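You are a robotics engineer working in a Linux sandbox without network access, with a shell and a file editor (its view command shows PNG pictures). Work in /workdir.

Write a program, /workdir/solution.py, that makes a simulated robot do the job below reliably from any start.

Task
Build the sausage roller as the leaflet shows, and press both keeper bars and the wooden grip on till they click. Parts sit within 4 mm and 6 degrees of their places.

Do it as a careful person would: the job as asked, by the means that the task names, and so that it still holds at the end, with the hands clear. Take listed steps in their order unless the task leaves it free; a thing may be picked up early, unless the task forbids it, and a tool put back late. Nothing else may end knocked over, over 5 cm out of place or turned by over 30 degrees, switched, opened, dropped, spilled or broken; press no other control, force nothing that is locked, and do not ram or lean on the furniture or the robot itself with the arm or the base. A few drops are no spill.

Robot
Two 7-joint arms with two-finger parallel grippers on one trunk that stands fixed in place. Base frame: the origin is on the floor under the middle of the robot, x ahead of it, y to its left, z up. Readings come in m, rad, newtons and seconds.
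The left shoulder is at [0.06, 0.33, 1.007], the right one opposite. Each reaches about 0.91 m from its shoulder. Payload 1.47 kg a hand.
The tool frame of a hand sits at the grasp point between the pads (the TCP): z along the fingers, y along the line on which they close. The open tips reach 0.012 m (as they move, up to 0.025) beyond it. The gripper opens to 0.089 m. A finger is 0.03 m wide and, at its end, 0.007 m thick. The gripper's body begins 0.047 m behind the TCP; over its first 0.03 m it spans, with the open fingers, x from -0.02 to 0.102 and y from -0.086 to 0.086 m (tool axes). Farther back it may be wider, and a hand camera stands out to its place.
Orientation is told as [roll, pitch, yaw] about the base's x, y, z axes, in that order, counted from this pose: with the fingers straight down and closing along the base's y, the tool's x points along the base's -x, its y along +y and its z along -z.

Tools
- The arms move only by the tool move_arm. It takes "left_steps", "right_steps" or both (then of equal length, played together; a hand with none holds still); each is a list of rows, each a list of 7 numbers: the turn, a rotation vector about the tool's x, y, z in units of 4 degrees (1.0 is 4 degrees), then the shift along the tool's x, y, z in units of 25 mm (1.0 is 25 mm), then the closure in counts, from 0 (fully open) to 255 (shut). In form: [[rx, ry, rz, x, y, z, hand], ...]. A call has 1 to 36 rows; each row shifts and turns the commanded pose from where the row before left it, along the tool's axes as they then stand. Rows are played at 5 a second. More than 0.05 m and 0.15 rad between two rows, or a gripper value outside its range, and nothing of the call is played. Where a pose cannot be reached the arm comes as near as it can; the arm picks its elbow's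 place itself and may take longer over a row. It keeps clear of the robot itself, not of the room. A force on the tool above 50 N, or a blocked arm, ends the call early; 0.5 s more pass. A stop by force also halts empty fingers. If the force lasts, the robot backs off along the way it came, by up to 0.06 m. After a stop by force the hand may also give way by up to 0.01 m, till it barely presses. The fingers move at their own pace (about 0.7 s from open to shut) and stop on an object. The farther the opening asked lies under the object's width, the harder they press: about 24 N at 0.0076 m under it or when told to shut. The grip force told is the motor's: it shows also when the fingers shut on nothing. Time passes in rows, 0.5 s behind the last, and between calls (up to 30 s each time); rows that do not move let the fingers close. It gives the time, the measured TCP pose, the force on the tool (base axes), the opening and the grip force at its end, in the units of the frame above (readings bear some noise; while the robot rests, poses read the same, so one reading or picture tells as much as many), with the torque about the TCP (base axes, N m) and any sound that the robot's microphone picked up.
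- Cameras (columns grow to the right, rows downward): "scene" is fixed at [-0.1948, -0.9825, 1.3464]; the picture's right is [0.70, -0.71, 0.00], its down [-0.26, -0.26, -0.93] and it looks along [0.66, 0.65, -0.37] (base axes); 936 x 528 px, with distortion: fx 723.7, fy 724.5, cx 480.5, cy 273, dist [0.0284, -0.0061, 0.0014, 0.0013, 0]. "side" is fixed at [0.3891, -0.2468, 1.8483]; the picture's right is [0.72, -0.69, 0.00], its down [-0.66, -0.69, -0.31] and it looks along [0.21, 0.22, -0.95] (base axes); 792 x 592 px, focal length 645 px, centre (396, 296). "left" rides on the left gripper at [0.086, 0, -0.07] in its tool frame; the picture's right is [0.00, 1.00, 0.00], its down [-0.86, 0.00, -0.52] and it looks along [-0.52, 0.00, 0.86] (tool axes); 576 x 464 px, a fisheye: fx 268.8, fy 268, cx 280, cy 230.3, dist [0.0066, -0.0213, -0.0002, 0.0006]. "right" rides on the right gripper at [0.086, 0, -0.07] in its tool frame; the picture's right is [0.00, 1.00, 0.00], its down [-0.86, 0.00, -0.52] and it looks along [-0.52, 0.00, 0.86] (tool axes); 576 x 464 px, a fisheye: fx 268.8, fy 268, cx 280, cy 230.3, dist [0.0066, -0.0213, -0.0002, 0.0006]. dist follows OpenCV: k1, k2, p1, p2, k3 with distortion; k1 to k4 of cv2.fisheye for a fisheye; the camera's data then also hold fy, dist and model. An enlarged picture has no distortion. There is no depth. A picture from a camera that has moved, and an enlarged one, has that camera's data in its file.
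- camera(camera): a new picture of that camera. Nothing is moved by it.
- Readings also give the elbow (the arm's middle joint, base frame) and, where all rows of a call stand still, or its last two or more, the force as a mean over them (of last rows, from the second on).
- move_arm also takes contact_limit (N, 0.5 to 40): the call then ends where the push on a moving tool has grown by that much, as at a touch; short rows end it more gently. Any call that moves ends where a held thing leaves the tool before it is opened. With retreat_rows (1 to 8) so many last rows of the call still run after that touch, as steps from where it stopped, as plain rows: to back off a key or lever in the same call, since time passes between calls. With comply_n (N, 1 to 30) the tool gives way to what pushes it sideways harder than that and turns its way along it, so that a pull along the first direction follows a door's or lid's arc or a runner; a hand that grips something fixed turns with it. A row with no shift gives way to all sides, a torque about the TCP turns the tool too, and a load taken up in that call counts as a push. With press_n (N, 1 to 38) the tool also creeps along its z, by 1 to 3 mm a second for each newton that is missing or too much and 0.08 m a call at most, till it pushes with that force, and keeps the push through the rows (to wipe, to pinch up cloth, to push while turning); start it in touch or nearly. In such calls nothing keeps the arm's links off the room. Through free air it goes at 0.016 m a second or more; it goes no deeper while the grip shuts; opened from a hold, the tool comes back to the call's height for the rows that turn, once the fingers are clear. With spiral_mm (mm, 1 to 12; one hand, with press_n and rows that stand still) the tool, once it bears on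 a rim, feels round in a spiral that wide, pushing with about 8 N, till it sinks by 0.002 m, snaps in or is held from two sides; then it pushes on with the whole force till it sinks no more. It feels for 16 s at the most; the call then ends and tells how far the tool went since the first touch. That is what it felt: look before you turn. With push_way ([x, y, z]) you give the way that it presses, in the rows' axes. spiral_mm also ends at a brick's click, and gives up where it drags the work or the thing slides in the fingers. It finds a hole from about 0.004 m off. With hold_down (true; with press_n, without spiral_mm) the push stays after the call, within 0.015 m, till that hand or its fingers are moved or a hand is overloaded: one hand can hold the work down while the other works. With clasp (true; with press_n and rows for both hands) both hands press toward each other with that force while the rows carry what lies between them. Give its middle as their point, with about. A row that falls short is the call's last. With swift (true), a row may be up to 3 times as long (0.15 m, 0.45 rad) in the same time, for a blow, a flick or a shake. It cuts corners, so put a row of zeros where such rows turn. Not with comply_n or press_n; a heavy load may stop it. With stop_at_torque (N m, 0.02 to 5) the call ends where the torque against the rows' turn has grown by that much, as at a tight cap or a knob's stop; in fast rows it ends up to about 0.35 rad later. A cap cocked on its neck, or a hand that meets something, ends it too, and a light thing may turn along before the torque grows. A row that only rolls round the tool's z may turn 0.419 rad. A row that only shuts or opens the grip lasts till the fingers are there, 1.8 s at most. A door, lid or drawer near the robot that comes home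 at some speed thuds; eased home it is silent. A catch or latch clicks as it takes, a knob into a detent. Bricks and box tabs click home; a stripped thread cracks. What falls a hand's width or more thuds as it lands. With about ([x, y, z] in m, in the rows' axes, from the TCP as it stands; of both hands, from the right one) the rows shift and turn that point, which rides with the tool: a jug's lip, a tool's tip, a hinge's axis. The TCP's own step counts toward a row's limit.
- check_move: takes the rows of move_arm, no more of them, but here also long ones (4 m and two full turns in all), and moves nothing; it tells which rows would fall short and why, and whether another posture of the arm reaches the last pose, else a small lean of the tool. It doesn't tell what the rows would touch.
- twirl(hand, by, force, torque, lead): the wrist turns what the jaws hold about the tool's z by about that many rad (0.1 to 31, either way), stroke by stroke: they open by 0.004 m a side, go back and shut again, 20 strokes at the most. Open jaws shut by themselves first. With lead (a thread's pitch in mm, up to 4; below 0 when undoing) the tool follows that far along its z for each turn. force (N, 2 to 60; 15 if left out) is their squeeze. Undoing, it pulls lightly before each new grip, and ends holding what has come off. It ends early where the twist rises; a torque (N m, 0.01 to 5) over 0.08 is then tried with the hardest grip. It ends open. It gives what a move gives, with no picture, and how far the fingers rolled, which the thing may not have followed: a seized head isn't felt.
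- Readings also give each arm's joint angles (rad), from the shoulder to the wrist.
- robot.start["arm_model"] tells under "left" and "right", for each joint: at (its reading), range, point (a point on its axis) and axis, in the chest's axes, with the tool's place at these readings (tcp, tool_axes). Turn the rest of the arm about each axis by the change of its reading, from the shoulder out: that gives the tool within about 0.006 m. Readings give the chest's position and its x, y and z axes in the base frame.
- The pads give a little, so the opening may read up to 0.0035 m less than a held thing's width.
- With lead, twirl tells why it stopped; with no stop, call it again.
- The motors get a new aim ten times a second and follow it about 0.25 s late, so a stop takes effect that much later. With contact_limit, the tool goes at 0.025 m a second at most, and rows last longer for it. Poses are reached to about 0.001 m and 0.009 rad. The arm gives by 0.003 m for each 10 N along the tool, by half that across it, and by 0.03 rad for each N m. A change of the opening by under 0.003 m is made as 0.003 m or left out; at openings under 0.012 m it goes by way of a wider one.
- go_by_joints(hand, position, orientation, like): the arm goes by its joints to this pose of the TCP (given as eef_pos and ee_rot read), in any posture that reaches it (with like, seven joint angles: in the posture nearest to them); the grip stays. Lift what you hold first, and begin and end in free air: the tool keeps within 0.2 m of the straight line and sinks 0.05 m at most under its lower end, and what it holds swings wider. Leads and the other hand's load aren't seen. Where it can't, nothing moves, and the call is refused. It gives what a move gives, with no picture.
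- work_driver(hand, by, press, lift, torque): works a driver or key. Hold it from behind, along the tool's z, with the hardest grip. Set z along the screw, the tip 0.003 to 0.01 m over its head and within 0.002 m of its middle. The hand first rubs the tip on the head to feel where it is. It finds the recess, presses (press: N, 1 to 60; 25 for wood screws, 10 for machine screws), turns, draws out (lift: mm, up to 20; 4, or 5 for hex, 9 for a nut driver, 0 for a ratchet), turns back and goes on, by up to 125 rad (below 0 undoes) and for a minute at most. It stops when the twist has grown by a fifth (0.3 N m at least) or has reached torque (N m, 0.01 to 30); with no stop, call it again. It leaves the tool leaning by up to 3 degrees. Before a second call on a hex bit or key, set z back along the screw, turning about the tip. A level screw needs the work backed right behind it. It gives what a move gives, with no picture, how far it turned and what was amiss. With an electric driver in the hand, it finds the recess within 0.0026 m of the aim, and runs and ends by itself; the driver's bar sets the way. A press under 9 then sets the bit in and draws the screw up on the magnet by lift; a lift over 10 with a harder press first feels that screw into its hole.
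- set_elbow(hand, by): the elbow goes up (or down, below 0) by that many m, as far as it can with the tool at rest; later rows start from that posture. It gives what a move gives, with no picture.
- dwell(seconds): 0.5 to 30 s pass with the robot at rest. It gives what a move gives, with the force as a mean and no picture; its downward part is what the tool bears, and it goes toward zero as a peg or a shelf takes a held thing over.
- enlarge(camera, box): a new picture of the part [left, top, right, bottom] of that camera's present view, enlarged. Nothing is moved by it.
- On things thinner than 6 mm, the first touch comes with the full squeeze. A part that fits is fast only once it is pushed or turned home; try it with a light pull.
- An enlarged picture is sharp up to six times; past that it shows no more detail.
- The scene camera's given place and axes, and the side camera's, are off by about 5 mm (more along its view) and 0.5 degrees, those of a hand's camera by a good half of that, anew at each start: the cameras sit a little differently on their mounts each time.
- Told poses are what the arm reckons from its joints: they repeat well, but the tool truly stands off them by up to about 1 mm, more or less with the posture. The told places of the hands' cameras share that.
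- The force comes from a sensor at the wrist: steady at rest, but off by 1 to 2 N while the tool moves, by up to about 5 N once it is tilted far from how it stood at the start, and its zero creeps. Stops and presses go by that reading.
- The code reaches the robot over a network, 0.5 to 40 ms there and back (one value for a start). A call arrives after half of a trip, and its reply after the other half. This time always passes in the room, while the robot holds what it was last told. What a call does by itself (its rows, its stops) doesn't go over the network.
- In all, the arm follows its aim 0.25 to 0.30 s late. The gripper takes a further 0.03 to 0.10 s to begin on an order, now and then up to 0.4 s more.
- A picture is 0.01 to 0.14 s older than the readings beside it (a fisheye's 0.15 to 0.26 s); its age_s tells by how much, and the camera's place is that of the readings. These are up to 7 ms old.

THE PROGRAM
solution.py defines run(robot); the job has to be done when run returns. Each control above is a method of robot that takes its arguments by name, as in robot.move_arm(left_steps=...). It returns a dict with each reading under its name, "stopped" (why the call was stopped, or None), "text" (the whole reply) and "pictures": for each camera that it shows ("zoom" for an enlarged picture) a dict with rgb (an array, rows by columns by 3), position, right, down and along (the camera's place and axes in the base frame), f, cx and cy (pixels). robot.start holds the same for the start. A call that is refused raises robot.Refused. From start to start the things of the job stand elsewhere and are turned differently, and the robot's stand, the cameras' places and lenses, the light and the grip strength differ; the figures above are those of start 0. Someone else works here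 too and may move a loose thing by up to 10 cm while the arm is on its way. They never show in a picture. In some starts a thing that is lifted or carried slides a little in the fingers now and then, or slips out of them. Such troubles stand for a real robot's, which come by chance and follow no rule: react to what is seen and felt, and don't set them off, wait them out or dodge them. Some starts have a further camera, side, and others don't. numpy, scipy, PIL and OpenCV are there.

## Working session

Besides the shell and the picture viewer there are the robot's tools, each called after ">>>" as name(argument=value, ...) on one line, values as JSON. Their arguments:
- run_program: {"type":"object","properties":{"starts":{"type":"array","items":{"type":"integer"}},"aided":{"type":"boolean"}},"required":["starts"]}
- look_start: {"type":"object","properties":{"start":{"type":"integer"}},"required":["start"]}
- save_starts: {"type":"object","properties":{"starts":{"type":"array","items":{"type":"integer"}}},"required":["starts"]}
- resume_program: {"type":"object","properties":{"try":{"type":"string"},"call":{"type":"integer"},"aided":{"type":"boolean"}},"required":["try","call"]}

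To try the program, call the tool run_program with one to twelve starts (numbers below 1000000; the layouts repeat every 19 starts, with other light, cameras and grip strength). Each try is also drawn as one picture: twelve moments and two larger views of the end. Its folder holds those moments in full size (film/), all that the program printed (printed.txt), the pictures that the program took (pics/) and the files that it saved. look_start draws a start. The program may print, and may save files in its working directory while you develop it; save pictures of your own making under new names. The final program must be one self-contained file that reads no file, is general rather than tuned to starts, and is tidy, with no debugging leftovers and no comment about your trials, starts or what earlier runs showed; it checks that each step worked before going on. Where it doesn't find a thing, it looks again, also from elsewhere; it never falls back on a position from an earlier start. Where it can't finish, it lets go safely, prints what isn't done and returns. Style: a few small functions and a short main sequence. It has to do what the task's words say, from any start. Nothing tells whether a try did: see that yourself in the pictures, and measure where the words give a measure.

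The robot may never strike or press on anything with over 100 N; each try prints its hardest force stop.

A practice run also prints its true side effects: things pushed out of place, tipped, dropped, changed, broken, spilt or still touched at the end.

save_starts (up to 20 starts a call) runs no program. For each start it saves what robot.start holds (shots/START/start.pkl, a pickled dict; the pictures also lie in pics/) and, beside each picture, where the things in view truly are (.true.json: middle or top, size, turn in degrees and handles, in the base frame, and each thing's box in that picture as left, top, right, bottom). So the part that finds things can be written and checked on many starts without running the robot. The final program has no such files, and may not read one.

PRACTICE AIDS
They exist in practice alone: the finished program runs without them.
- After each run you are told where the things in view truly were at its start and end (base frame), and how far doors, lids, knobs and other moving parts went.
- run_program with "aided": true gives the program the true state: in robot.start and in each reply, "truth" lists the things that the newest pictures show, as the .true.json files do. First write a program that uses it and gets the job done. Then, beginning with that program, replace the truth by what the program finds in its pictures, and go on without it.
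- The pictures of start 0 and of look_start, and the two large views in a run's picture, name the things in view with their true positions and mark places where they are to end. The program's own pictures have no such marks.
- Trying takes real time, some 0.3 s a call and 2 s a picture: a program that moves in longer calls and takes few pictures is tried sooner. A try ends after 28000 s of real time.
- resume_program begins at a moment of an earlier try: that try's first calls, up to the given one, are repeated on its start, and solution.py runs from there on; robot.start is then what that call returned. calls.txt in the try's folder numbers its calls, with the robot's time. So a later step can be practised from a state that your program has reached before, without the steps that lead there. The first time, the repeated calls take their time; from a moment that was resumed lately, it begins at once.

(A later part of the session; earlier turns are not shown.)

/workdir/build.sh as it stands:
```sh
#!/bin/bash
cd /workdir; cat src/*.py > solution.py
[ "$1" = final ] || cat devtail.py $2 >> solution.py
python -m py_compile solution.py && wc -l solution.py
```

```bash
cd /workdir && cat src/e_find.py src/f_job.py
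```

```text
# Finding things

PARTS = ("rail", "roller", "bar", "grip")
# The scores from which a thing is worth a closer look, and from which it is surely there.
LIKELY = {"frame": 0.35, "rail tray": 0.6, "roller tray": 0.6, "rail": 0.38, "bar": 0.5, "roller": 0.45, "grip": 0.5}
SURE = {"rail": 0.68, "bar": 0.68, "roller": 0.56, "grip": 0.6}
LIFTS = (10, 20, 30, 40, 50)


class Bench:
    """What is known of the things on the table."""

    def __init__(self, robot):
        self.arms = [Arm(robot, "left"), Arm(robot, "right")]
        self.frame, self.trays, self.loose = None, [], []
        self.filled, self.unheard, self.snags, self.mirages = [], [], [], []

    def seated(self, seat):
        return Thing(SEATS[seat][0], self.frame.T @ SEATS[seat][1])

    def built(self):
        return [self.frame, *map(self.seated, self.filled)]

    def things(self, but=None):
        return [thing for thing in self.built() + self.trays + self.loose + self.snags if thing is not but]

    def hands(self, but):
        return [Thing("hand", arm.T, shape=hand_shape(arm.width)) for arm in self.arms if arm is not but]

    def missing(self, *kinds):
        return [seat for seat, (kind, _) in enumerate(SEATS) if kind in kinds and seat not in self.filled]

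    def sure(self, *kinds):
        return [part for part in self.loose if part.kind in kinds and part.score > SURE[part.kind]]

    def lacks(self, kind):
        return len(self.sure(kind)) < len(self.missing(kind))

    def support(self, spot):
        """The height of the table or tray floor at a spot."""
        return TABLE + 4 * any(tray.distance(np.array([[spot[0], spot[1], TABLE + 2]])) < 0 for tray in self.trays)

    def add(self, part):
        """Note a part that was seen; of those that exclude each other, or are too many, the surest stay."""
        for seat in self.missing("rail", "roller"):
            if part.kind == SEATS[seat][0] and part.score > SURE[part.kind] and apart(part, self.seated(seat)) < 4:
                return self.filled.append(seat)
        part.score -= 0.04 * (part.doubt == PERCHED) + 0.08 * sum(apart(part, mirage) < 12 for mirage in self.mirages)
        parts, self.loose = sorted([*self.loose, part], key=lambda part: SURE[part.kind] - part.score), []
        for part in parts:
            room = sum(other.kind == part.kind for other in self.loose) < len(self.missing(part.kind))
            if room and not overlaps(part, self.built() + self.loose):
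                self.loose.append(part)


def apart(a, b, view=None):
    """How far the ends of two parts of a kind lie from each other, in space or in a view's pixels."""
    p, q = (view.pixels(part.ends()) if view else part.ends() for part in (a, b))
    return min(norm(p - q[::k], axis=1).max() for k in SIGNS) if a.kind == b.kind else np.inf


def overlaps(part, things, gap=-2.5):
    margin = max(BODY[part.kind][1] + gap, 1)
    return any(thing.distance(part.core(), margin) < margin for thing in things)


def rests_on(part, things):
    """Whether both halves of a part lie low or on one of the things, and neither in the table."""
    reach, core = BODY[part.kind][2] + 4, part.core()
    borne = [half[:, 2].min() < TABLE + 22 + reach or any(thing.distance(half, reach) < reach for thing in things)
             for half in (core[:26], core[-26:])]
    return (all(borne) or part.kind == "grip") and core[:, 2].min() > TABLE + BODY[part.kind][1] - 5


def detect(bench, view, kind, lifts=(0,)):
    """What looks like a thing of this kind on the table under a view, or so high above it; the surest first."""
    found, eye = [], view.T[:3, 3]
    for (_, rest, heights), lift in product([rest for rest in RESTS if rest[0] == kind], lifts):
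        for score, T in search(view, kind, rest, heights, TABLE + 2 + lift):
            if score > LIKELY[kind]:
                rise = 0 if lift else (bench.support(T[:, 3]) if kind in PARTS else TABLE) - TABLE - 2
                T = pose(rise * (eye - T[:3, 3]) / (eye - T[:3, 3])[2]) @ T
                found.append(fit([view], kind, T, PERCHED if lift else LYING, heading(T)))
                found[-1].score = (found[-1].score + score) / 2
    return sorted((thing for thing in found if thing.score > LIKELY[kind]), key=lambda thing: -thing.score)


def scan(bench, arm, T, lifts=(0,)):
    """Look over the table from a tool pose for the parts that are lacking, at each through a closer picture."""
    arm.travel(T, 150, rest=3)
    view = arm.look(bench.built())
    for kind in filter(bench.lacks, PARTS):
        tried = []
        for part in detect(bench, view, kind, lifts):
            known = bench.built() + bench.sure(*PARTS)
            if bench.lacks(kind) and len(tried) < 4 + len(bench.missing(kind)) and not overlaps(part, known, -6):
                if all(apart(part, other, view) > 9 for other in known + tried):
                    tried.append(part)
                    part = locate([arm.look(known, part.T[:3, 3], 2.2 * HALF_LENGTH[kind] + 40)], part)
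                    if part.score > SURE[kind] - 0.15 and rests_on(part, bench.things()):
                        bench.add(part)


def over_middle(arm):
    return camera_over([600, 20 * arm.outward], 320, 180 - 30 * arm.outward)


def level(T):
    return pose([*T[:2, 3], TABLE], heading(T))


def find_frame(bench, arm):
    """Look for the frame from over the middle of the table, then from each side."""
    for shift in (0, 150, -120):
        arm.travel(pose(shift * arm.outward * Y) @ over_middle(arm), 150, rest=3)
        view = arm.look()
        frames = []
        for frame in detect(bench, view, "frame")[:3] + [bench.frame] * bool(bench.frame):
            screened = View(view.data, arm.mount, view.screens + [(SHAPES[SEATS[seat][0]], frame.T @ SEATS[seat][1])
                                                                  for seat in bench.filled])
            frames.append(refit([screened], "frame", level(frame.T), LYING if arm.calibrated else FREE))
        frame = max(frames, key=lambda frame: frame.score, default=None)
        if frame and frame.score > 0.55:
            bench.frame = Thing("frame", level(frame.T), LYING)
            return view
    raise Trouble("the frame was not found")


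def calibrate(bench, arm):
    """Find how the hand's camera sits on its mount, from four different views of the frame."""
    views = [arm.look(), find_frame(bench, arm)]
    for yaw in (-120, 60):
        spot = bench.frame.T[:2, 3] + [-50, 40 * arm.outward]
        arm.go(pose([min(spot[0], 630), spot[1], TABLE + 190], pointing(0, 0, 180 + yaw * arm.outward)), rest=3)
        views.append(arm.look())
    arm.park()
    told = views[0].T
    for reach in (14, 14, 8, 4):
        frame = fit(views, "frame", bench.frame.T, (9, 9, 0.01, 0.01, 0.01, 3), reach=reach,
                    mount_spread=(3, 3, 4, 0.3, 0.3, 0.3))
        bench.frame.T = frame.T
    if frame.score < 0.6:
        raise Trouble(f"the {arm.side} camera could not be calibrated")
    arm.mount, arm.calibrated = inv(told) @ views[0].T, True


def find_trays(bench):
    """One tray stands on each side; which is which shows by their sizes."""
    views = [arm.look() for arm in bench.arms]
    sides = [[tray for kind in ("rail tray", "roller tray") for tray in detect(bench, view, kind)] for view in views]
    pairs = [pair for pair in product(*sides) if pair[0].kind != pair[1].kind]
    bench.trays = list(max(pairs, key=lambda pair: pair[0].score + pair[1].score, default=bench.trays))


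def survey(bench):
    """Find the frame, the trays and the loose parts afresh. Both hands begin and end at home."""
    left, right = bench.arms
    for arm in bench.arms:
        if not arm.calibrated:
            calibrate(bench, arm)
    find_trays(bench)
    view = find_frame(bench, left)
    if len(bench.missing("bar")) == 2:
        bench.filled = [seat for seat in bench.filled if SEATS[seat][0] == "rail"
                        or fit([view], "roller", bench.seated(seat).T, 6 * [0.5]).score > 0.52]
    bench.loose = []
    first = [(left, left.home), (right, right.home), (left, over_middle(left))]
    others = [(right, pose([60, -80, 0]) @ over_middle(right)), (left, pose([60, 130, 0]) @ over_middle(left)),
              *((arm, pose([40, 180 * arm.outward, 0]) @ arm.home) for arm in bench.arms)]
    for (arm, T), lifts in [*product(first, [(0,)]), *product(first[::-1], [LIFTS]), *product(others, [(0, *LIFTS)])]:
        if any(map(bench.lacks, PARTS)):
            bench.arms[arm is left].park()
            scan(bench, arm, arm.drawn_in(T), lifts)
    for arm in bench.arms:
        arm.park()


# Handling

ENTRY = {"rail": 40, "roller": 12, "bar": 10, "grip": 24}
HELD = (3, 0.5, 3, 1, 3, 1)
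SEEN_AGAIN = (3, 3, 0.5, 0.1, 0.1, 1)


def close_views(arm, kind, T, screens):
    """Pictures of a part at the hand: a whole one, and enlarged ones of its ends."""
    spots, size = ([T[:3, 3]], 100) if kind == "grip" else (carry(T, 0.88 * ends(kind)), 80)
    return [arm.look(screens), *(arm.look(screens, spot, size) for spot in spots)]


def ease(arm, *targets, limit=6):
    """Move slowly till something is touched. Gives how far above the last target the hand is."""
    arm.move(*targets, step=2.5, contact_limit=limit, rest=1)
    return (arm.T - targets[-1])[2, 3]


def pick(bench, part, plan):
    """Grasp a part after a close look at it. Gives the plan as it then stands."""
    arm = plan.arm
    for other in bench.arms:
        if not other.kind and (other is not arm or abs(arm.joints[0]) > 100 or abs(arm.joints[2]) > 75):
            other.park()
    for _ in range(3):
        arm.open_to(plan.opening)
        arm.travel(plan.take @ pose(-45 * Z), 120, rest=3)
        seen = locate(close_views(arm, part.kind, part.T, bench.things(part) + bench.hands(arm)), part)
        if seen.score < SURE.get(part.kind, 0.6) - 0.1:
            bench.mirages.append(part)
            raise Trouble(f"a {part.kind} is not where it was seen")
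        part.T, part.doubt, before = seen.T, seen.doubt, plan.take
        plan = plan_transfer([arm], part, plan.goal, bench.things(part), bench.hands(arm), plan.waiting, plan.cost + 12)
        if plan is None:
            raise (Trouble if any(arm.kind for arm in bench.arms) else NewPlan)(f"a {part.kind} cannot be grasped")
        if norm(untwist(inv(before) @ plan.take)) < 20:
            break
    arm.open_to(plan.opening)
    arm.settle(plan.take @ pose(-30 * Z), [25 * Z], 0.8)
    shallow = carry(plan.take, hand_points(plan.opening))[:, 2].min() < bench.support(part.T[:, 3]) + 3
    if ease(arm, raised(plan.take, -3 * shallow), limit=5) > 2.5 + 3 * shallow:
        bench.snags.append(Thing("snag", arm.T @ pose(tip_of(arm.width) * Z), shape=box_shape(3, arm.width / 2 + 7, 1)))
        raise Trouble(f"something is in the way of a {part.kind}")
    arm.grip(max(plan.width - 9, 0))
    if not arm.holds() or arm.width > plan.width + 4:
        raise Trouble(f"the grasp missed a {part.kind}")
    bench.loose = [other for other in bench.loose if other is not part]
    arm.kind, arm.held, arm.origin = part.kind, inv(arm.T) @ part.T, [part.T] * (part.doubt == LYING)
    return plan


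def carry_to(bench, arm, target):
    """Lift the held part, and carry it so high that it clears everything even if it tips a little."""
    tips = carry(arm.held, ends(arm.kind))
    hang = max((tips @ -T[2, :3]).max() for T in (arm.aim, target)) + 0.15 * norm(tips, axis=1).max()
    top = max([TABLE + 54, *(part.ends()[:, 2].max() for part in bench.loose)])
    arm.go(raised(arm.aim, 25), step=8)
    arm.travel(target, top - TABLE + 10 + hang + BODY[arm.kind][2], rest=3)


def let_go(arm, opening):
    arm.grip(opening)
    arm.kind = None
    arm.go(arm.aim @ pose(-45 * Z), step=10, rest=3)


def hand_over(bench, first, goal):
    """Bring the held part to the meeting place, where the other hand takes it. Gives that hand's plan."""
    giver = first.arm
    taker = bench.arms[giver is bench.arms[0]]
    carry_to(bench, giver, first.give)
    part = Thing(giver.kind, giver.T @ giver.held, FREE)
    with suppress(Trouble):
        part.T = find_held(giver, close_views(giver, part.kind, part.T, [])).T
    plan = plan_transfer([taker], part, goal, bench.things(), bench.hands(taker), limit=30)
    if plan is None:
        raise Trouble(f"a {part.kind} cannot be handed over")
    plan = pick(bench, part, plan)
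    let_go(giver, giver.width + 12)
    giver.park()
    return plan


def set_down(bench, arm):
    """Lay the held part back where it lay, or else on the free spot that suits the hand best."""
    kind, things, best = arm.kind, bench.things(), (40, None, None)
    rests = [rest for name, rest, _ in RESTS if name == kind and abs(rest[:3, :3]).max(0).min() > 0.9]
    places = [pose([x, y, bench.support([x, y])], turn(yaw * Z)) @ rest for x, y, yaw, rest in
              product((640, 600, 680, 720), np.arange(150, 500, 25) * arm.outward, range(0, 180, 45), rests)]
    for number, place in enumerate(arm.origin + places):
        tools = place @ likenesses(kind) @ inv(arm.held)
        efforts = arm.effort(tools) + 10 * (number >= len(arm.origin))
        if efforts.min() < best[0] and not overlaps(Thing(kind, place), bench.built() + bench.loose, 8):
            if (option := stance(tools, efforts, arm.width, things, (8, 4, 2.5), best[0]))[1] is not None:
                best = option
    if best[1] is None:
        raise Trouble(f"there is no place for a {kind}")
    carry_to(bench, arm, raised(best[1], 30))
    ease(arm, raised(best[1], -3), limit=4)
    let_go(arm, best[2])


def slide(bench, thing, way):
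    """Pinch a thing and slide it some way. Gives the arm that did it."""
    plan = plan_transfer(bench.arms, thing, thing.T, bench.things(thing), limit=45)
    if plan is None:
        raise Trouble(f"a {thing.kind} is out of reach")
    arm = pick(bench, thing, plan).arm
    arm.kind = None
    arm.move(pose(way + Z) @ arm.aim, step=2.5, contact_limit=20, rest=2)
    let_go(arm, arm.width + 5)
    return arm


def shift(bench, part, goal):
    """Move a part that cannot be brought to its goal from where it lies: lay it elsewhere, or else slide it."""
    others = bench.things(part)
    if plan := plan_transfer(bench.arms, part, part.T, others):
        arm = pick(bench, part, plan).arm
        arm.origin = []
        set_down(bench, arm)
    else:
        best = 40, -30 * X
        for distance, yaw in product((20, 40, 60), range(0, 360, 45)):
            way = distance * turn(yaw * Z) @ -X
            if not any(overlaps(Thing(part.kind, pose(k * way) @ part.T), others, -1.5) for k in (0.5, 1)):
                spot = Thing(part.kind, pose(way) @ part.T)
                if plan := plan_transfer(bench.arms, spot, spot.T, others, limit=best[0] - distance / 20):
                    best = plan.cost + distance / 20, way
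        arm = slide(bench, part, best[1])
    arm.park()
    survey(bench)


# Assembling

def find_held(arm, views):
    """Where the held part is; it may have slid or turned in the fingers."""
    kind, best = arm.kind, Thing(arm.kind, arm.T @ arm.held, score=0)
    for sink, slid, tilt in product((0, 8), (0, *both(10)), (0, *both(8, 16))):
        start = arm.T @ pose([slid, 0, sink + 15], turn(tilt * Y)) @ pose(-15 * Z) @ arm.held
        part = fit(views, kind, fit(views, kind, start, HELD, arm.T[:3, :3]).T, HELD, arm.T[:3, :3])
        best = max(best, part, key=lambda thing: thing.score)
        if best.score > 0.68:
            break
    if best.score < 0.5:
        raise Trouble(f"the held {kind} is not seen")
    arm.held = inv(arm.T) @ best.T
    return best


def astray(bench, views, part, place):
    """How far the part's ends are off a place in the frame's axes, with the frame seen anew: across, and up."""
    for view in views:
        view.screens += [(thing.shape, thing.T) for thing in [part, *bench.built()[1:]]]
    frame = fit(views, "frame", level(bench.frame.T), SEEN_AGAIN)
    if frame.score < 0.55:
        raise Trouble("the frame is not where it was seen")
    bench.frame.T = frame.T
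    off = part.ends() - carry(frame.T @ place, ends(part.kind))
    return norm(off[:, :2], axis=1).max(), off[:, 2].max()


def align(bench, arm, kind, place):
    """Bring the held part to a place in the frame's axes, by sight."""
    for attempt in range(4):
        views = close_views(arm, kind, arm.T @ arm.held, [])
        miss, _ = astray(bench, views, find_held(arm, views), place)
        if miss > 0.6 or not attempt:
            arm.settle(bench.frame.T @ place @ inv(arm.held), carry(arm.held, ends(kind)))
        if attempt and miss < 1.5:
            break


def is_seated(bench, arm, kind, seat):
    """Whether the hand's camera shows a part in the seat; one that is yet to click may stand higher."""
    views = close_views(arm, kind, bench.frame.T @ seat, [])
    part = fit(views, kind, bench.frame.T @ seat, (2, 2, 2, 1, 1, 1))
    across, up = astray(bench, views, part, seat)
    return part.score > 0.5 and across < 3 and up < {"bar": 6, "grip": 18}.get(kind, 4.5)


def slanted(end, back, height, angle):
    """A rail's pose against its seat, with the foot of one end drawn back and raised, and the other end higher."""
    foot = np.array([109.5 * end, 0, -20])
    return pose(foot + [-back * end, 0, height], turn(angle * end * Y)) @ pose(-foot)


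def enter_rail(bench, arm, seat, overshoot):
    """One end goes into its slot first and up against the post; then the other end has room."""
    end = np.sign(arm.held[0, 0])
    align(bench, arm, "rail", seat @ slanted(end, 3, 46, 3))
    start = arm.aim @ arm.held @ inv(slanted(end, 3, 46, 3))
    stages = [(3, 35, 3), (-overshoot, 35, 3), (-overshoot, 35, 1.5), (-overshoot, 35, 0), (0.4, 30, 0), (0.4, 1, 0)]
    return ease(arm, *(start @ slanted(end, *stage) @ inv(arm.held) for stage in stages))


def insert(bench, arm, kind, seat):
    """Lower the held part into its seat; where it catches, lift it and try again."""
    for attempt in range(4):
        if kind == "rail":
            short = enter_rail(bench, arm, seat, 0.2 + 0.3 * attempt)
        else:
            align(bench, arm, kind, raised(seat, ENTRY[kind] + 5))
            short = ease(arm, raised(arm.aim, -ENTRY[kind] - 4.5))
        if short < ENTRY[kind] - 4 and is_seated(bench, arm, kind, seat):
            return
        arm.go(raised(arm.aim, ENTRY[kind] + 10 - short), step=5, rest=3)
    raise Trouble(f"a {kind} does not go into its seat")


def press_home(arm, top):
    """Press straight down on a point with the shut fingers till there is a click. Gives whether there was one."""
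    touch = pose(top, arm.aim[:3, :3]) @ pose([14 * np.sign(arm.aim[2, 0]), 0, -tip_of(0)])
    arm.grip(0)
    arm.settle(raised(touch, 22), [25 * Z], 1)
    ease(arm, touch, limit=3)
    for force in (24, 30, 37):
        if not arm.clicked:
            arm.play([], rest=8, press_n=force, push_way=(-Z @ arm.T[:3, :3]).tolist())
    arm.go(raised(arm.aim, 45), step=6, rest=2)
    return arm.clicked


def fasten(bench, arm, index):
    """Press a bar or the grip on: in the middle, and if that gives no click, again off the middle."""
    part = bench.seated(index)
    bench.unheard.append(index)
    for along in (0, *both(60)) if part.kind == "bar" else (33, 33):
        if press_home(arm, carry(part.T, along * X) + 7 * Z * (part.kind == "bar")):
            return bench.unheard.remove(index)


def in_frame(bench, part):
    return (abs(carry(inv(bench.frame.T), part.core())[:, :2]) < [100, 130]).all(1).any()


def choose(bench, kind, goal):
    """A loose part for a goal and its first transfer. Gives None where something had to be moved first."""
    parts = sorted((part for part in bench.loose if part.kind == kind or in_frame(bench, part)),
                   key=lambda part: (part.score < SURE[part.kind], not in_frame(bench, part),
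                                     -round(part.T[2, 3] / 15), part.T[0, 3]))
    if not parts:
        raise Trouble(f"no {kind} was found")
    if not plan_transfer(bench.arms, Thing(kind, goal), goal, bench.built(), limit=30):
        find_frame(bench, slide(bench, bench.frame, -30 * X))
        return None
    for part in parts[:1] if in_frame(bench, parts[0]) else parts:
        if plan := part.kind == kind and plan_route(bench.arms, part, goal, bench.things(part)):
            return part, plan
    return shift(bench, parts[0], goal)


def install(bench, kind):
    """Put a part of this kind into the farthest seat that lacks one, or take a step toward that."""
    shoulder = bench.arms[kind == "roller"].shoulder
    index = max(bench.missing(kind), key=lambda seat: norm(bench.seated(seat).T[:3, 3] - shoulder))
    goal = bench.seated(index).T
    if not (choice := choose(bench, kind, goal)):
        return
    plan = pick(bench, *choice)
    if plan.goal is not goal:
        plan = hand_over(bench, plan, goal)
    arm, options = plan.arm, goal @ likenesses(kind)
    seat = inv(bench.frame.T) @ options[np.argmin(norm((options - plan.give @ arm.held)[:, :3, :3], axis=(1, 2)))]
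    carry_to(bench, arm, raised(plan.give, ENTRY[kind] + 14))
    arm.clicked = False
    insert(bench, arm, kind, seat)
    let_go(arm, plan.release)
    if not is_seated(bench, arm, kind, seat):
        raise Trouble(f"a {kind} did not stay in its seat")
    bench.filled.append(index)
    if kind in ("bar", "grip"):
        fasten(bench, arm, index)


def withdraw(bench):
    """Set down whatever is held, and bring both hands home."""
    for arm in sorted(bench.arms, key=lambda arm: bool(arm.kind)):
        arm.play([], rest=1)
        if arm.kind and arm.holds():
            set_down(bench, arm)
        elif arm.T[2, 3] < TABLE + 150:
            let_go(arm, arm.width + 8)
        arm.kind = None
        arm.park()


def run(robot):
    bench, setbacks = Bench(robot), []
    while (tries := setbacks.count(len(bench.filled))) < 9:
        try:
            withdraw(bench)
            if tries >= 7 or not bench.missing(*PARTS):
                break
            survey(bench)
            for _ in range(15):
                if todo := bench.missing(*PARTS):
                    with suppress(NewPlan):
                        install(bench, SEATS[todo[0]][0])
        except (Trouble, robot.Refused) as trouble:
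            print(f"Looking again: {trouble}")
        setbacks.append(len(bench.filled))
    todo = [f"fit a {SEATS[seat][0]}" for seat in bench.missing(*PARTS)]
    todo += [f"make a {SEATS[seat][0]} click" for seat in bench.unheard]
    print(f"Not done: {', '.join(todo)}." if todo else "The sausage roller is built.")
```

```bash
cd /workdir && cat devtail.py dev_drop.py sm.py tr.sh vw.py ed.py; ls runs | tail -20
```

```text
# ---- development only
import pickle, time, traceback, os
np.set_printoptions(suppress=True, linewidth=200, precision=2)
_log = None; _n = [0]; _bench = [None]
def note(*a):
    global _log
    if _log is None: _log = open('log.txt', 'w')
    print(*a, file=_log, flush=True)
def _p(T): return '(%.1f,%.1f,%.1f|%.1f,%.1f,%.1f)' % (*T[:3, 3], *Rotation.from_matrix(T[:3, :3]).as_euler('xyz', degrees=True))
def _t(T): return '(%.1f,%.1f,%.1f|%.1f,%.1f,%.1f)' % (*T[:3, 3], *angles_of(T))
class _Robot:
    def __init__(s, r): s.r, s.start, s.Refused, s.last = r, r.start, r.Refused, r.start
    def __getattr__(s, name):
        def call(**kw):
            _n[0] += 1
            rep = s.last = getattr(s.r, name)(**kw)
            if name not in ('camera', 'enlarge', 'check_move'):
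                side = 'left' if 'left_steps' in kw or kw.get('hand') == 'left' else 'right'
                T = pose(1000 * np.array(rep[side + '_eef_pos']), pointing(*np.degrees(rep[side + '_ee_rot'])))
                extra = {k: v for k, v in rep.items() if not k.startswith(('left', 'right', 'chest', 'stopped')) and k not in ('t', 'text', 'pictures', 'truth', 'stopped')}
                lines = [l for l in rep['text'].split('\n') if l.strip() and not l.startswith(('left', 'right', 'chest', 't:', 'stopped'))]
                note('  #%d t%.0f %s n%d %s w%.1f F%s' % (_n[0], rep['t'], side[0], len(kw.get(side + '_steps', [])), _t(T), 1000 * rep[side + '_grip_width'], np.round(rep[side + '_force'], 1)), 'q' + ','.join('%d' % q for q in np.degrees(rep[side + '_joint angles'])),
                     ' '.join(k[:5] + str(v) for k, v in kw.items() if 'steps' not in k), (rep['stopped'] or '').replace("the force on the tool changed by as much as was asked; the commanded pose now lies on the row's line, as far along as the tool got", 'TOUCH'), extra or '', ' | '.join(lines)[:300])
            return rep
        return call
View.n = 0
_look = Arm.look
def _look2(self, screens=(), around=None, size=None):
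    v = _look(self, screens, around, size); v.n = _n[0]
    pickle.dump(dict(v.data, T=self.T, width=self.width, mount=self.mount, screens=[(t.kind, t.T) for t in screens], truth=self.robot.last.get('truth')), open('v%03d.pkl' % _n[0], 'wb'))
    return v
Arm.look = _look2
_fit = fit; _quiet = [0]; _fits = []
def fit(views, kind, T, *a, **k):
    r = _fit(views, kind, T, *a, **k)
    if not _quiet[0]:
        note('    fit', [v.n for v in views], kind, _p(r.T), 'moved', untwist(inv(T) @ r.T), '%.2f' % r.score)
        _fits.append(([v.n for v in views], kind, T, r.T)); pickle.dump(_fits, open('fits.pkl', 'wb'))
    return r
_refit = refit
def refit(views, kind, T, *a, **k):
    _quiet[0] += 1; r = _refit(views, kind, T, *a, **k); _quiet[0] -= 1
    if not _quiet[0]:
        note('    refit', [v.n for v in views], kind, _p(r.T), 'moved', untwist(inv(T) @ r.T), '%.2f' % r.score)
        _fits.append(([v.n for v in views], kind, T, r.T)); pickle.dump(_fits, open('fits.pkl', 'wb'))
    return r
_detect = detect
def detect(bench, view, *a, **k):
    _quiet[0] += 1; r = _detect(bench, view, *a, **k); _quiet[0] -= 1
    note('    detect', view.n, *a, ' '.join('(%.0f,%.0f,%.0f|%.0f)%.2f' % (*t.T[:3, 3], bearing(t.T[:3, 0]), t.score) for t in r[:7]))
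    return r
_astray = astray
def astray(*a):
    r = _astray(*a); note('    astray %.1f %.1f' % r); return r
_init = Trouble.__init__
def _tr(self, *a): note('TROUBLE', *a); _init(self, *a)
Trouble.__init__ = _tr
def _wrap(name):
    f = globals()[name]
    def g(*a, **k):
        note(name.upper(), *[x for x in a if isinstance(x, (str, int, float))], *[x.kind + _p(x.T) for x in a if isinstance(x, Thing)], '#%d' % _n[0])
        if a and isinstance(a[0], Bench):
            b = a[0]
            pickle.dump(dict(frame=b.frame and b.frame.T, trays=[(t.kind, t.T) for t in b.trays], loose=[(t.kind, t.T, t.doubt, t.score) for t in b.loose], filled=b.filled, mounts=[m.mount for m in b.arms], arms=[(m.kind, m.held, m.origin, m.closure) for m in b.arms], truth=b.arms[0].robot.last.get('truth')), open('state%03d.pkl' % _n[0], 'wb'))
        r = f(*a, **k)
        if name == 'survey': note('LOOSE', b.filled, *['%s%s%.2f%s' % (x.kind, _p(x.T), x.score, 'P' * (x.doubt == PERCHED)) for x in b.loose])
        return r
    globals()[name] = g
for _name in ('install', 'pick', 'align', 'let_go', 'calibrate', 'scan', 'set_down', 'hand_over', 'slide', 'shift', 'is_seated', 'press_home', 'withdraw', 'survey'):
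    _wrap(_name)
_run = run
def run(robot):
    t = time.process_time()
    try: _run(_Robot(robot))
    except Exception as e:
        note(traceback.format_exc()); print('EXC', repr(e))
    print('calls', _n[0], 'cpu %.0f' % (time.process_time() - t))


# ---- injected drops
DROP = {"rail": 0.5, "roller": 0.3, "bar": 0.5, "grip": 0.3}
_rng = [None]; _drops = {}
_carry_to = carry_to
def carry_to(bench, arm, target):
    if _rng[0] is None: _rng[0] = np.random.default_rng(int(abs(arm.robot.start['pictures']['left']['rgb'].sum())) + 1)
    rng = _rng[0]
    if rng.random() > DROP[arm.kind] or _drops.get(arm.kind, 0) >= 2: return _carry_to(bench, arm, target)
    _drops[arm.kind] = _drops.get(arm.kind, 0) + 1
    travel, play = arm.travel, arm.play
    def play2(poses, rest=0, **o):
        arm.play = play
        k = int(len(poses) * rng.uniform(0.1, 1) ** 0.8); k = max(min(k, len(poses) - 2, 32), 1)
        ps = [arm.aim, *poses[:k + 3]]
        steps = [untwist(inv(a) @ b) for a, b in zip(ps, ps[1:])]
        rows = [[*(s[3:] / 4).tolist(), *(s[:3] / 25).tolist(), arm.closure if i < k else max(0, (89.9 - arm.width - 7) / 0.352)] for i, s in enumerate(steps)]
        arm.note(arm.robot.move_arm(**{arm.side + '_steps': rows})); arm.aim = arm.T
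        play([], rest=2)
        raise Trouble('INJECTED DROP of a ' + arm.kind)
    def travel2(*a, **k):
        arm.travel = travel; arm.play = play2
        return travel(*a, **k)
    arm.travel = travel2
    _carry_to(bench, arm, target)
# sm.py RUN_startK [from_call] [to_call]: summary of troubles, surveys, picks with truth
import sys,re,pickle,os
d='runs/'+sys.argv[1]; a=int(sys.argv[2]) if len(sys.argv)>2 else 0; b=int(sys.argv[3]) if len(sys.argv)>3 else 1e9; n=0; out=[]; prev=None
K={'rail':'side rail','roller':'steel','bar':'keeper','grip':'wooden'}
def tr(n,kind,p):
    for m in range(n,n+6):
        f=f'{d}/v{m:03d}.pkl'
        if os.path.exists(f):
            t=[t for t in pickle.load(open(f,'rb'))['truth'] or [] if K.get(kind,'frame') in t['name']]
            if t:
                t=min(t,key=lambda t:sum((1000*c-q)**2 for c,q in zip(t['centre'],p))); return 'T(%d,%d,%d|y%d t%d)'%(*[round(1000*c) for c in t['centre']],t['yaw'],t['tilt'])
    return ''
trouble=True
for l in open(d+'/log.txt'):
    m=re.search(r'#(\d+)',l)
    if m: n=int(m[1])
    if not a<=n<=b: continue
    l=re.sub(r'(\d)\.\d(?=[,|)])',r'\1',l.rstrip()).replace('-0,','0,')
    if l.startswith('TROUBLE'): print('#%d'%n,l[8:110]); trouble=True
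    elif l.startswith('LOOSE'):
        w=l.split('] '); parts=w[1].split() if len(w)>1 else []
        odd=[p for p in parts if p.endswith('P') or float(p[-4:])<0.6]; print('  #%d LOOSE'%n,w[0].count(',')+(len(w[0])>8),len(parts),*odd)
    elif l.startswith('PICK') and trouble:
        m=re.match(r'PICK (\w+)\(([^|]*)',l); print('  ',l[:60],tr(n,m[1],[float(x) for x in m[2].split(',')]))
    elif l.startswith(('HAND_OVER','SET_DOWN','SLIDE','SHIFT')): print('  ',l[:50])
    elif l.startswith('ALIGN'): trouble=False
    elif l.startswith('Traceback'): print('EXC')
#!/bin/bash
# tr.sh run k before after : context of the k-th trouble
n=$(grep -n TROUBLE runs/$1/log.txt | sed -n ${2:-1}p | cut -d: -f1)
sed -n "$((n-${3:-8})),$((n+${4:-0}))p" runs/$1/log.txt | cut -c1-${5:-190}
# usage: vw.py run_dir cols width n n n ... : pictures with all fits that used them
from dv import *
import subprocess
def loadv(d,n):
    p=pickle.load(open(f'{d}/v{n:03d}.pkl','rb')); v=View(p,p['mount'],[(hand_shape(p['width'],False),p['T'])]+[(SHAPES[k],T) for k,T in p['screens'] if k in SHAPES]); v.n=n; return v
if __name__=='__main__':
    import os; os.system('rm -f tmp/m.png')
    fs=[]; d=None
    for a in sys.argv[3:]:
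        if '_' in a: d='runs/'+a; fits=pickle.load(open(d+'/fits.pkl','rb')); continue
        raw=a.endswith('r'); n=int(a.rstrip('r')); v=loadv(d,n); th=[Thing(k,T) for ns,k,T0,T in fits if n in ns and not raw][-3:]
        if len(th)>1: v.screens=v.screens[:1]
        f=f'tmp/{d[-7:]}_{a}.png'; draw(v,th,f,1 if v.image.shape[0]>500 else 1.25); fs.append(f)
    subprocess.run(['python','mont.py','tmp/m.png',sys.argv[1],sys.argv[2],*fs],check=True); print('ok')
def sub(f,a,b,new):
    f='/workdir/'+f; s=open(f).read(); i=s.index(a); j=s.index(b,i+1) if b else len(s); open(f,'w').write(s[:i]+new+s[j:])
def rep(f,a,b):
    f='/workdir/'+f; s=open(f).read(); assert s.count(a)==1,(s.count(a),a); open(f,'w').write(s.replace(a,b))
013_start15
013_start3
013_start8
014_start8
015_start8
016_start8
017_start0
017_start1
017_start10
017_start15
017_start17
017_start2
017_start3
017_start4
017_start6
017_start7
017_start8
017_start9
018_start10
018_start3
```

```bash
cd /workdir && cp -r src src_019 && ./build.sh dev
```

```text
1383 solution.py
```

>>> run_program(starts=[1,15,10], aided=true)

```text
start 1: the program ran to its end; ended at 690 s after 429 calls; force stops 0; side effects: none; picture: runs/019_start1/film.png
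truly, at the start (base frame, m): sausage roller frame middle [0.651, 0.014, 0.767], turned 3.0 degrees; notched side rail middle [0.677, 0.405, 0.764], turned 1.0 degrees; notched side rail middle [0.678, 0.36, 0.764], turned 1.0 degrees; steel roller middle [0.556, -0.29, 0.755], turned -94.0 degrees; steel roller middle [0.608, -0.285, 0.755], turned -94.0 degrees; steel roller middle [0.66, -0.288, 0.755], turned -94.0 degrees; steel roller middle [0.712, -0.292, 0.755], turned -94.0 degrees; steel roller middle [0.882, -0.391, 0.751], turned 78.0 degrees; black keeper bar middle [0.678, 0.315, 0.751], turned -89.0 degrees; black keeper bar middle [0.679, 0.27, 0.751], turned -89.0 degrees; wooden roller grip middle [0.642, 0.207, 0.758], turned -13.0 degrees; roller rail tray middle [0.678, 0.312, 0.751], turned -89.0 degrees
truly, at the end (base frame, m): sausage roller frame middle [0.651, 0.014, 0.767], turned 3.0 degrees; notched side rail middle [0.708, 0.018, 0.765], turned -87.0 degrees; notched side rail middle [0.544, 0.009, 0.765], turned -87.0 degrees; steel roller middle [0.623, 0.093, 0.776], turned -177.0 degrees; steel roller middle [0.624, 0.053, 0.776], turned -177.0 degrees; steel roller middle [0.626, 0.013, 0.776], turned -177.0 degrees; steel roller middle [0.628, -0.026, 0.776], turned -177.0 degrees; steel roller middle [0.629, -0.067, 0.776], turned 3.0 degrees; black keeper bar middle [0.708, 0.017, 0.792], turned -177.0 degrees; black keeper bar middle [0.544, 0.009, 0.792], turned -177.0 degrees; wooden roller grip middle [0.755, 0.02, 0.779], turned 67.0 degrees; roller tray middle [0.659, -0.288, 0.747], turned -94.0 degrees; roller rail tray middle [0.678, 0.312, 0.751], turned -89.0 degrees
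The sausage roller is built.
calls 429 cpu 216

start 15: the program ran to its end; ended at 606 s after 398 calls; force stops 0; side effects: none; picture: runs/019_start15/film.png
truly, at the start (base frame, m): sausage roller frame middle [0.655, -0.025, 0.767], turned -89.0 degrees; notched side rail middle [0.645, 0.393, 0.764], turned 7.0 degrees; notched side rail middle [0.65, 0.348, 0.764], turned 7.0 degrees; steel roller middle [0.558, -0.349, 0.755], turned -84.0 degrees; steel roller middle [0.609, -0.343, 0.755], turned -84.0 degrees; steel roller middle [0.661, -0.337, 0.755], turned -84.0 degrees; steel roller middle [0.713, -0.331, 0.755], turned -84.0 degrees; steel roller middle [0.904, -0.36, 0.751], turned -90.0 degrees; black keeper bar middle [0.656, 0.303, 0.751], turned -83.0 degrees; black keeper bar middle [0.661, 0.259, 0.751], turned -83.0 degrees; wooden roller grip middle [0.592, 0.212, 0.757], turned 122.0 degrees; roller rail tray middle [0.656, 0.3, 0.751], turned -83.0 degrees; roller tray middle [0.661, -0.337, 0.747], turned -84.0 degrees
truly, at the end (base frame, m): sausage roller frame middle [0.656, -0.025, 0.767], turned -89.0 degrees; notched side rail middle [0.656, -0.081, 0.765], turned 1.0 degrees; notched side rail middle [0.654, 0.082, 0.765], turned 1.0 degrees; steel roller middle [0.736, 0.002, 0.776], turned 91.0 degrees; steel roller middle [0.696, 0.001, 0.776], turned 91.0 degrees; steel roller middle [0.655, 0.001, 0.776], turned 91.0 degrees; steel roller middle [0.616, 0.001, 0.776], turned 91.0 degrees; steel roller middle [0.576, 0.0, 0.776], turned 91.0 degrees; black keeper bar middle [0.656, -0.081, 0.792], turned -89.0 degrees; black keeper bar middle [0.654, 0.083, 0.792], turned -89.0 degrees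; wooden roller grip middle [0.657, -0.129, 0.779], turned -112.0 degrees; roller tray middle [0.66, -0.337, 0.747], turned -84.0 degrees; roller rail tray middle [0.656, 0.301, 0.751], turned -83.0 degrees
The sausage roller is built.
calls 398 cpu 147

start 10: the program ran to its end; ended at 761 s after 522 calls; force stops 0; side effects: none; picture: runs/019_start10/film.png
truly, at the start (base frame, m): sausage roller frame middle [0.685, -0.057, 0.767], turned 172.0 degrees; notched side rail middle [0.688, 0.367, 0.764], turned 3.0 degrees; notched side rail middle [0.69, 0.322, 0.764], turned 3.0 degrees; steel roller middle [0.621, -0.357, 0.755], turned -88.0 degrees; steel roller middle [0.673, -0.355, 0.755], turned -88.0 degrees; steel roller middle [0.725, -0.354, 0.755], turned -88.0 degrees; steel roller middle [0.777, -0.352, 0.755], turned -88.0 degrees; steel roller middle [0.829, -0.35, 0.755], turned -88.0 degrees; black keeper bar middle [0.692, 0.277, 0.751], turned -87.0 degrees; black keeper bar middle [0.694, 0.232, 0.751], turned -87.0 degrees; wooden roller grip middle [0.696, 0.184, 0.777], turned -87.0 degrees; roller rail tray middle [0.692, 0.274, 0.751], turned -87.0 degrees
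truly, at the end (base frame, m): sausage roller frame middle [0.685, -0.057, 0.767], turned 172.0 degrees; notched side rail middle [0.791, -0.071, 0.765], turned -98.0 degrees; notched side rail middle [0.629, -0.049, 0.765], turned -98.0 degrees; steel roller middle [0.721, 0.019, 0.776], turned -8.0 degrees; steel roller middle [0.716, -0.02, 0.776], turned -8.0 degrees; steel roller middle [0.711, -0.06, 0.776], turned -8.0 degrees; steel roller middle [0.705, -0.1, 0.776], turned -8.0 degrees; steel roller middle [0.7, -0.139, 0.776], turned -8.0 degrees; black keeper bar middle [0.795, -0.072, 0.797], turned 172.0 degrees; black keeper bar middle [0.629, -0.049, 0.792], turned 172.0 degrees; wooden roller grip middle [0.581, -0.043, 0.779], turned -108.0 degrees; roller rail tray middle [0.692, 0.274, 0.751], turned -87.0 degrees; roller tray middle [0.725, -0.354, 0.747], turned -88.0 degrees
Looking again: a bar does not go into its seat
Looking again: the right arm did not arrive (None)
Looking again: the left arm did not arrive (stopped in row 5 (left hand): the held thing left the tool; the commanded pose is now the measured one)
Not done: make a bar click.
calls 522 cpu 220
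```

```bash
cd /workdir && python sm.py 019_start10; grep -n "INSTALL\|TROUBLE\|PRESS_HOME" runs/019_start10/log.txt | head -50
```

```text
  #41 LOOSE 0 10
   PICK rail(687,367,764|0,0,2) #47 T(688,367,764|y3 t0)
   HAND_OVER #54
   PICK rail(639,201,849|0,0,-90) #59 T(639,199,849|y-90 t0)
   HAND_OVER #277
#341 a bar does not go into its seat
   SET_DOWN #343
  #361 LOOSE 7 3 bar(600,-424,760|0,2,-0)0.88P
   PICK bar(600,-424,760|0,2,-0) #363 T(600,-422,761|y90 t2)
#406 the right arm did not arrive (None)
  #417 LOOSE 8 2
   PICK bar(693,232,751|0,0,2) #420 T(694,232,751|y-87 t0)
#429 the left arm did not arrive (stopped in row 5 (left hand): the held thing left the tool; the commanded
  #440 LOOSE 8 2
   PICK bar(685,232,751|0,0,-0) #443 T(686,233,751|y-90 t0)
90:INSTALL rail #47
141:INSTALL rail #90
178:INSTALL roller #120
212:INSTALL roller #147
247:INSTALL roller #175
292:INSTALL roller #211
329:INSTALL roller #241
363:INSTALL bar #268
452:TROUBLE a bar does not go into its seat
497:INSTALL bar #363
537:PRESS_HOME #395
545:PRESS_HOME #402
550:TROUBLE the right arm did not arrive (None)
580:INSTALL bar #420
591:TROUBLE the left arm did not arrive (stopped in row 5 (left hand): the held thing left the tool; the commanded pose is now the measured one)
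621:INSTALL bar #443
670:PRESS_HOME #481
678:INSTALL grip #488
711:PRESS_HOME #509
```

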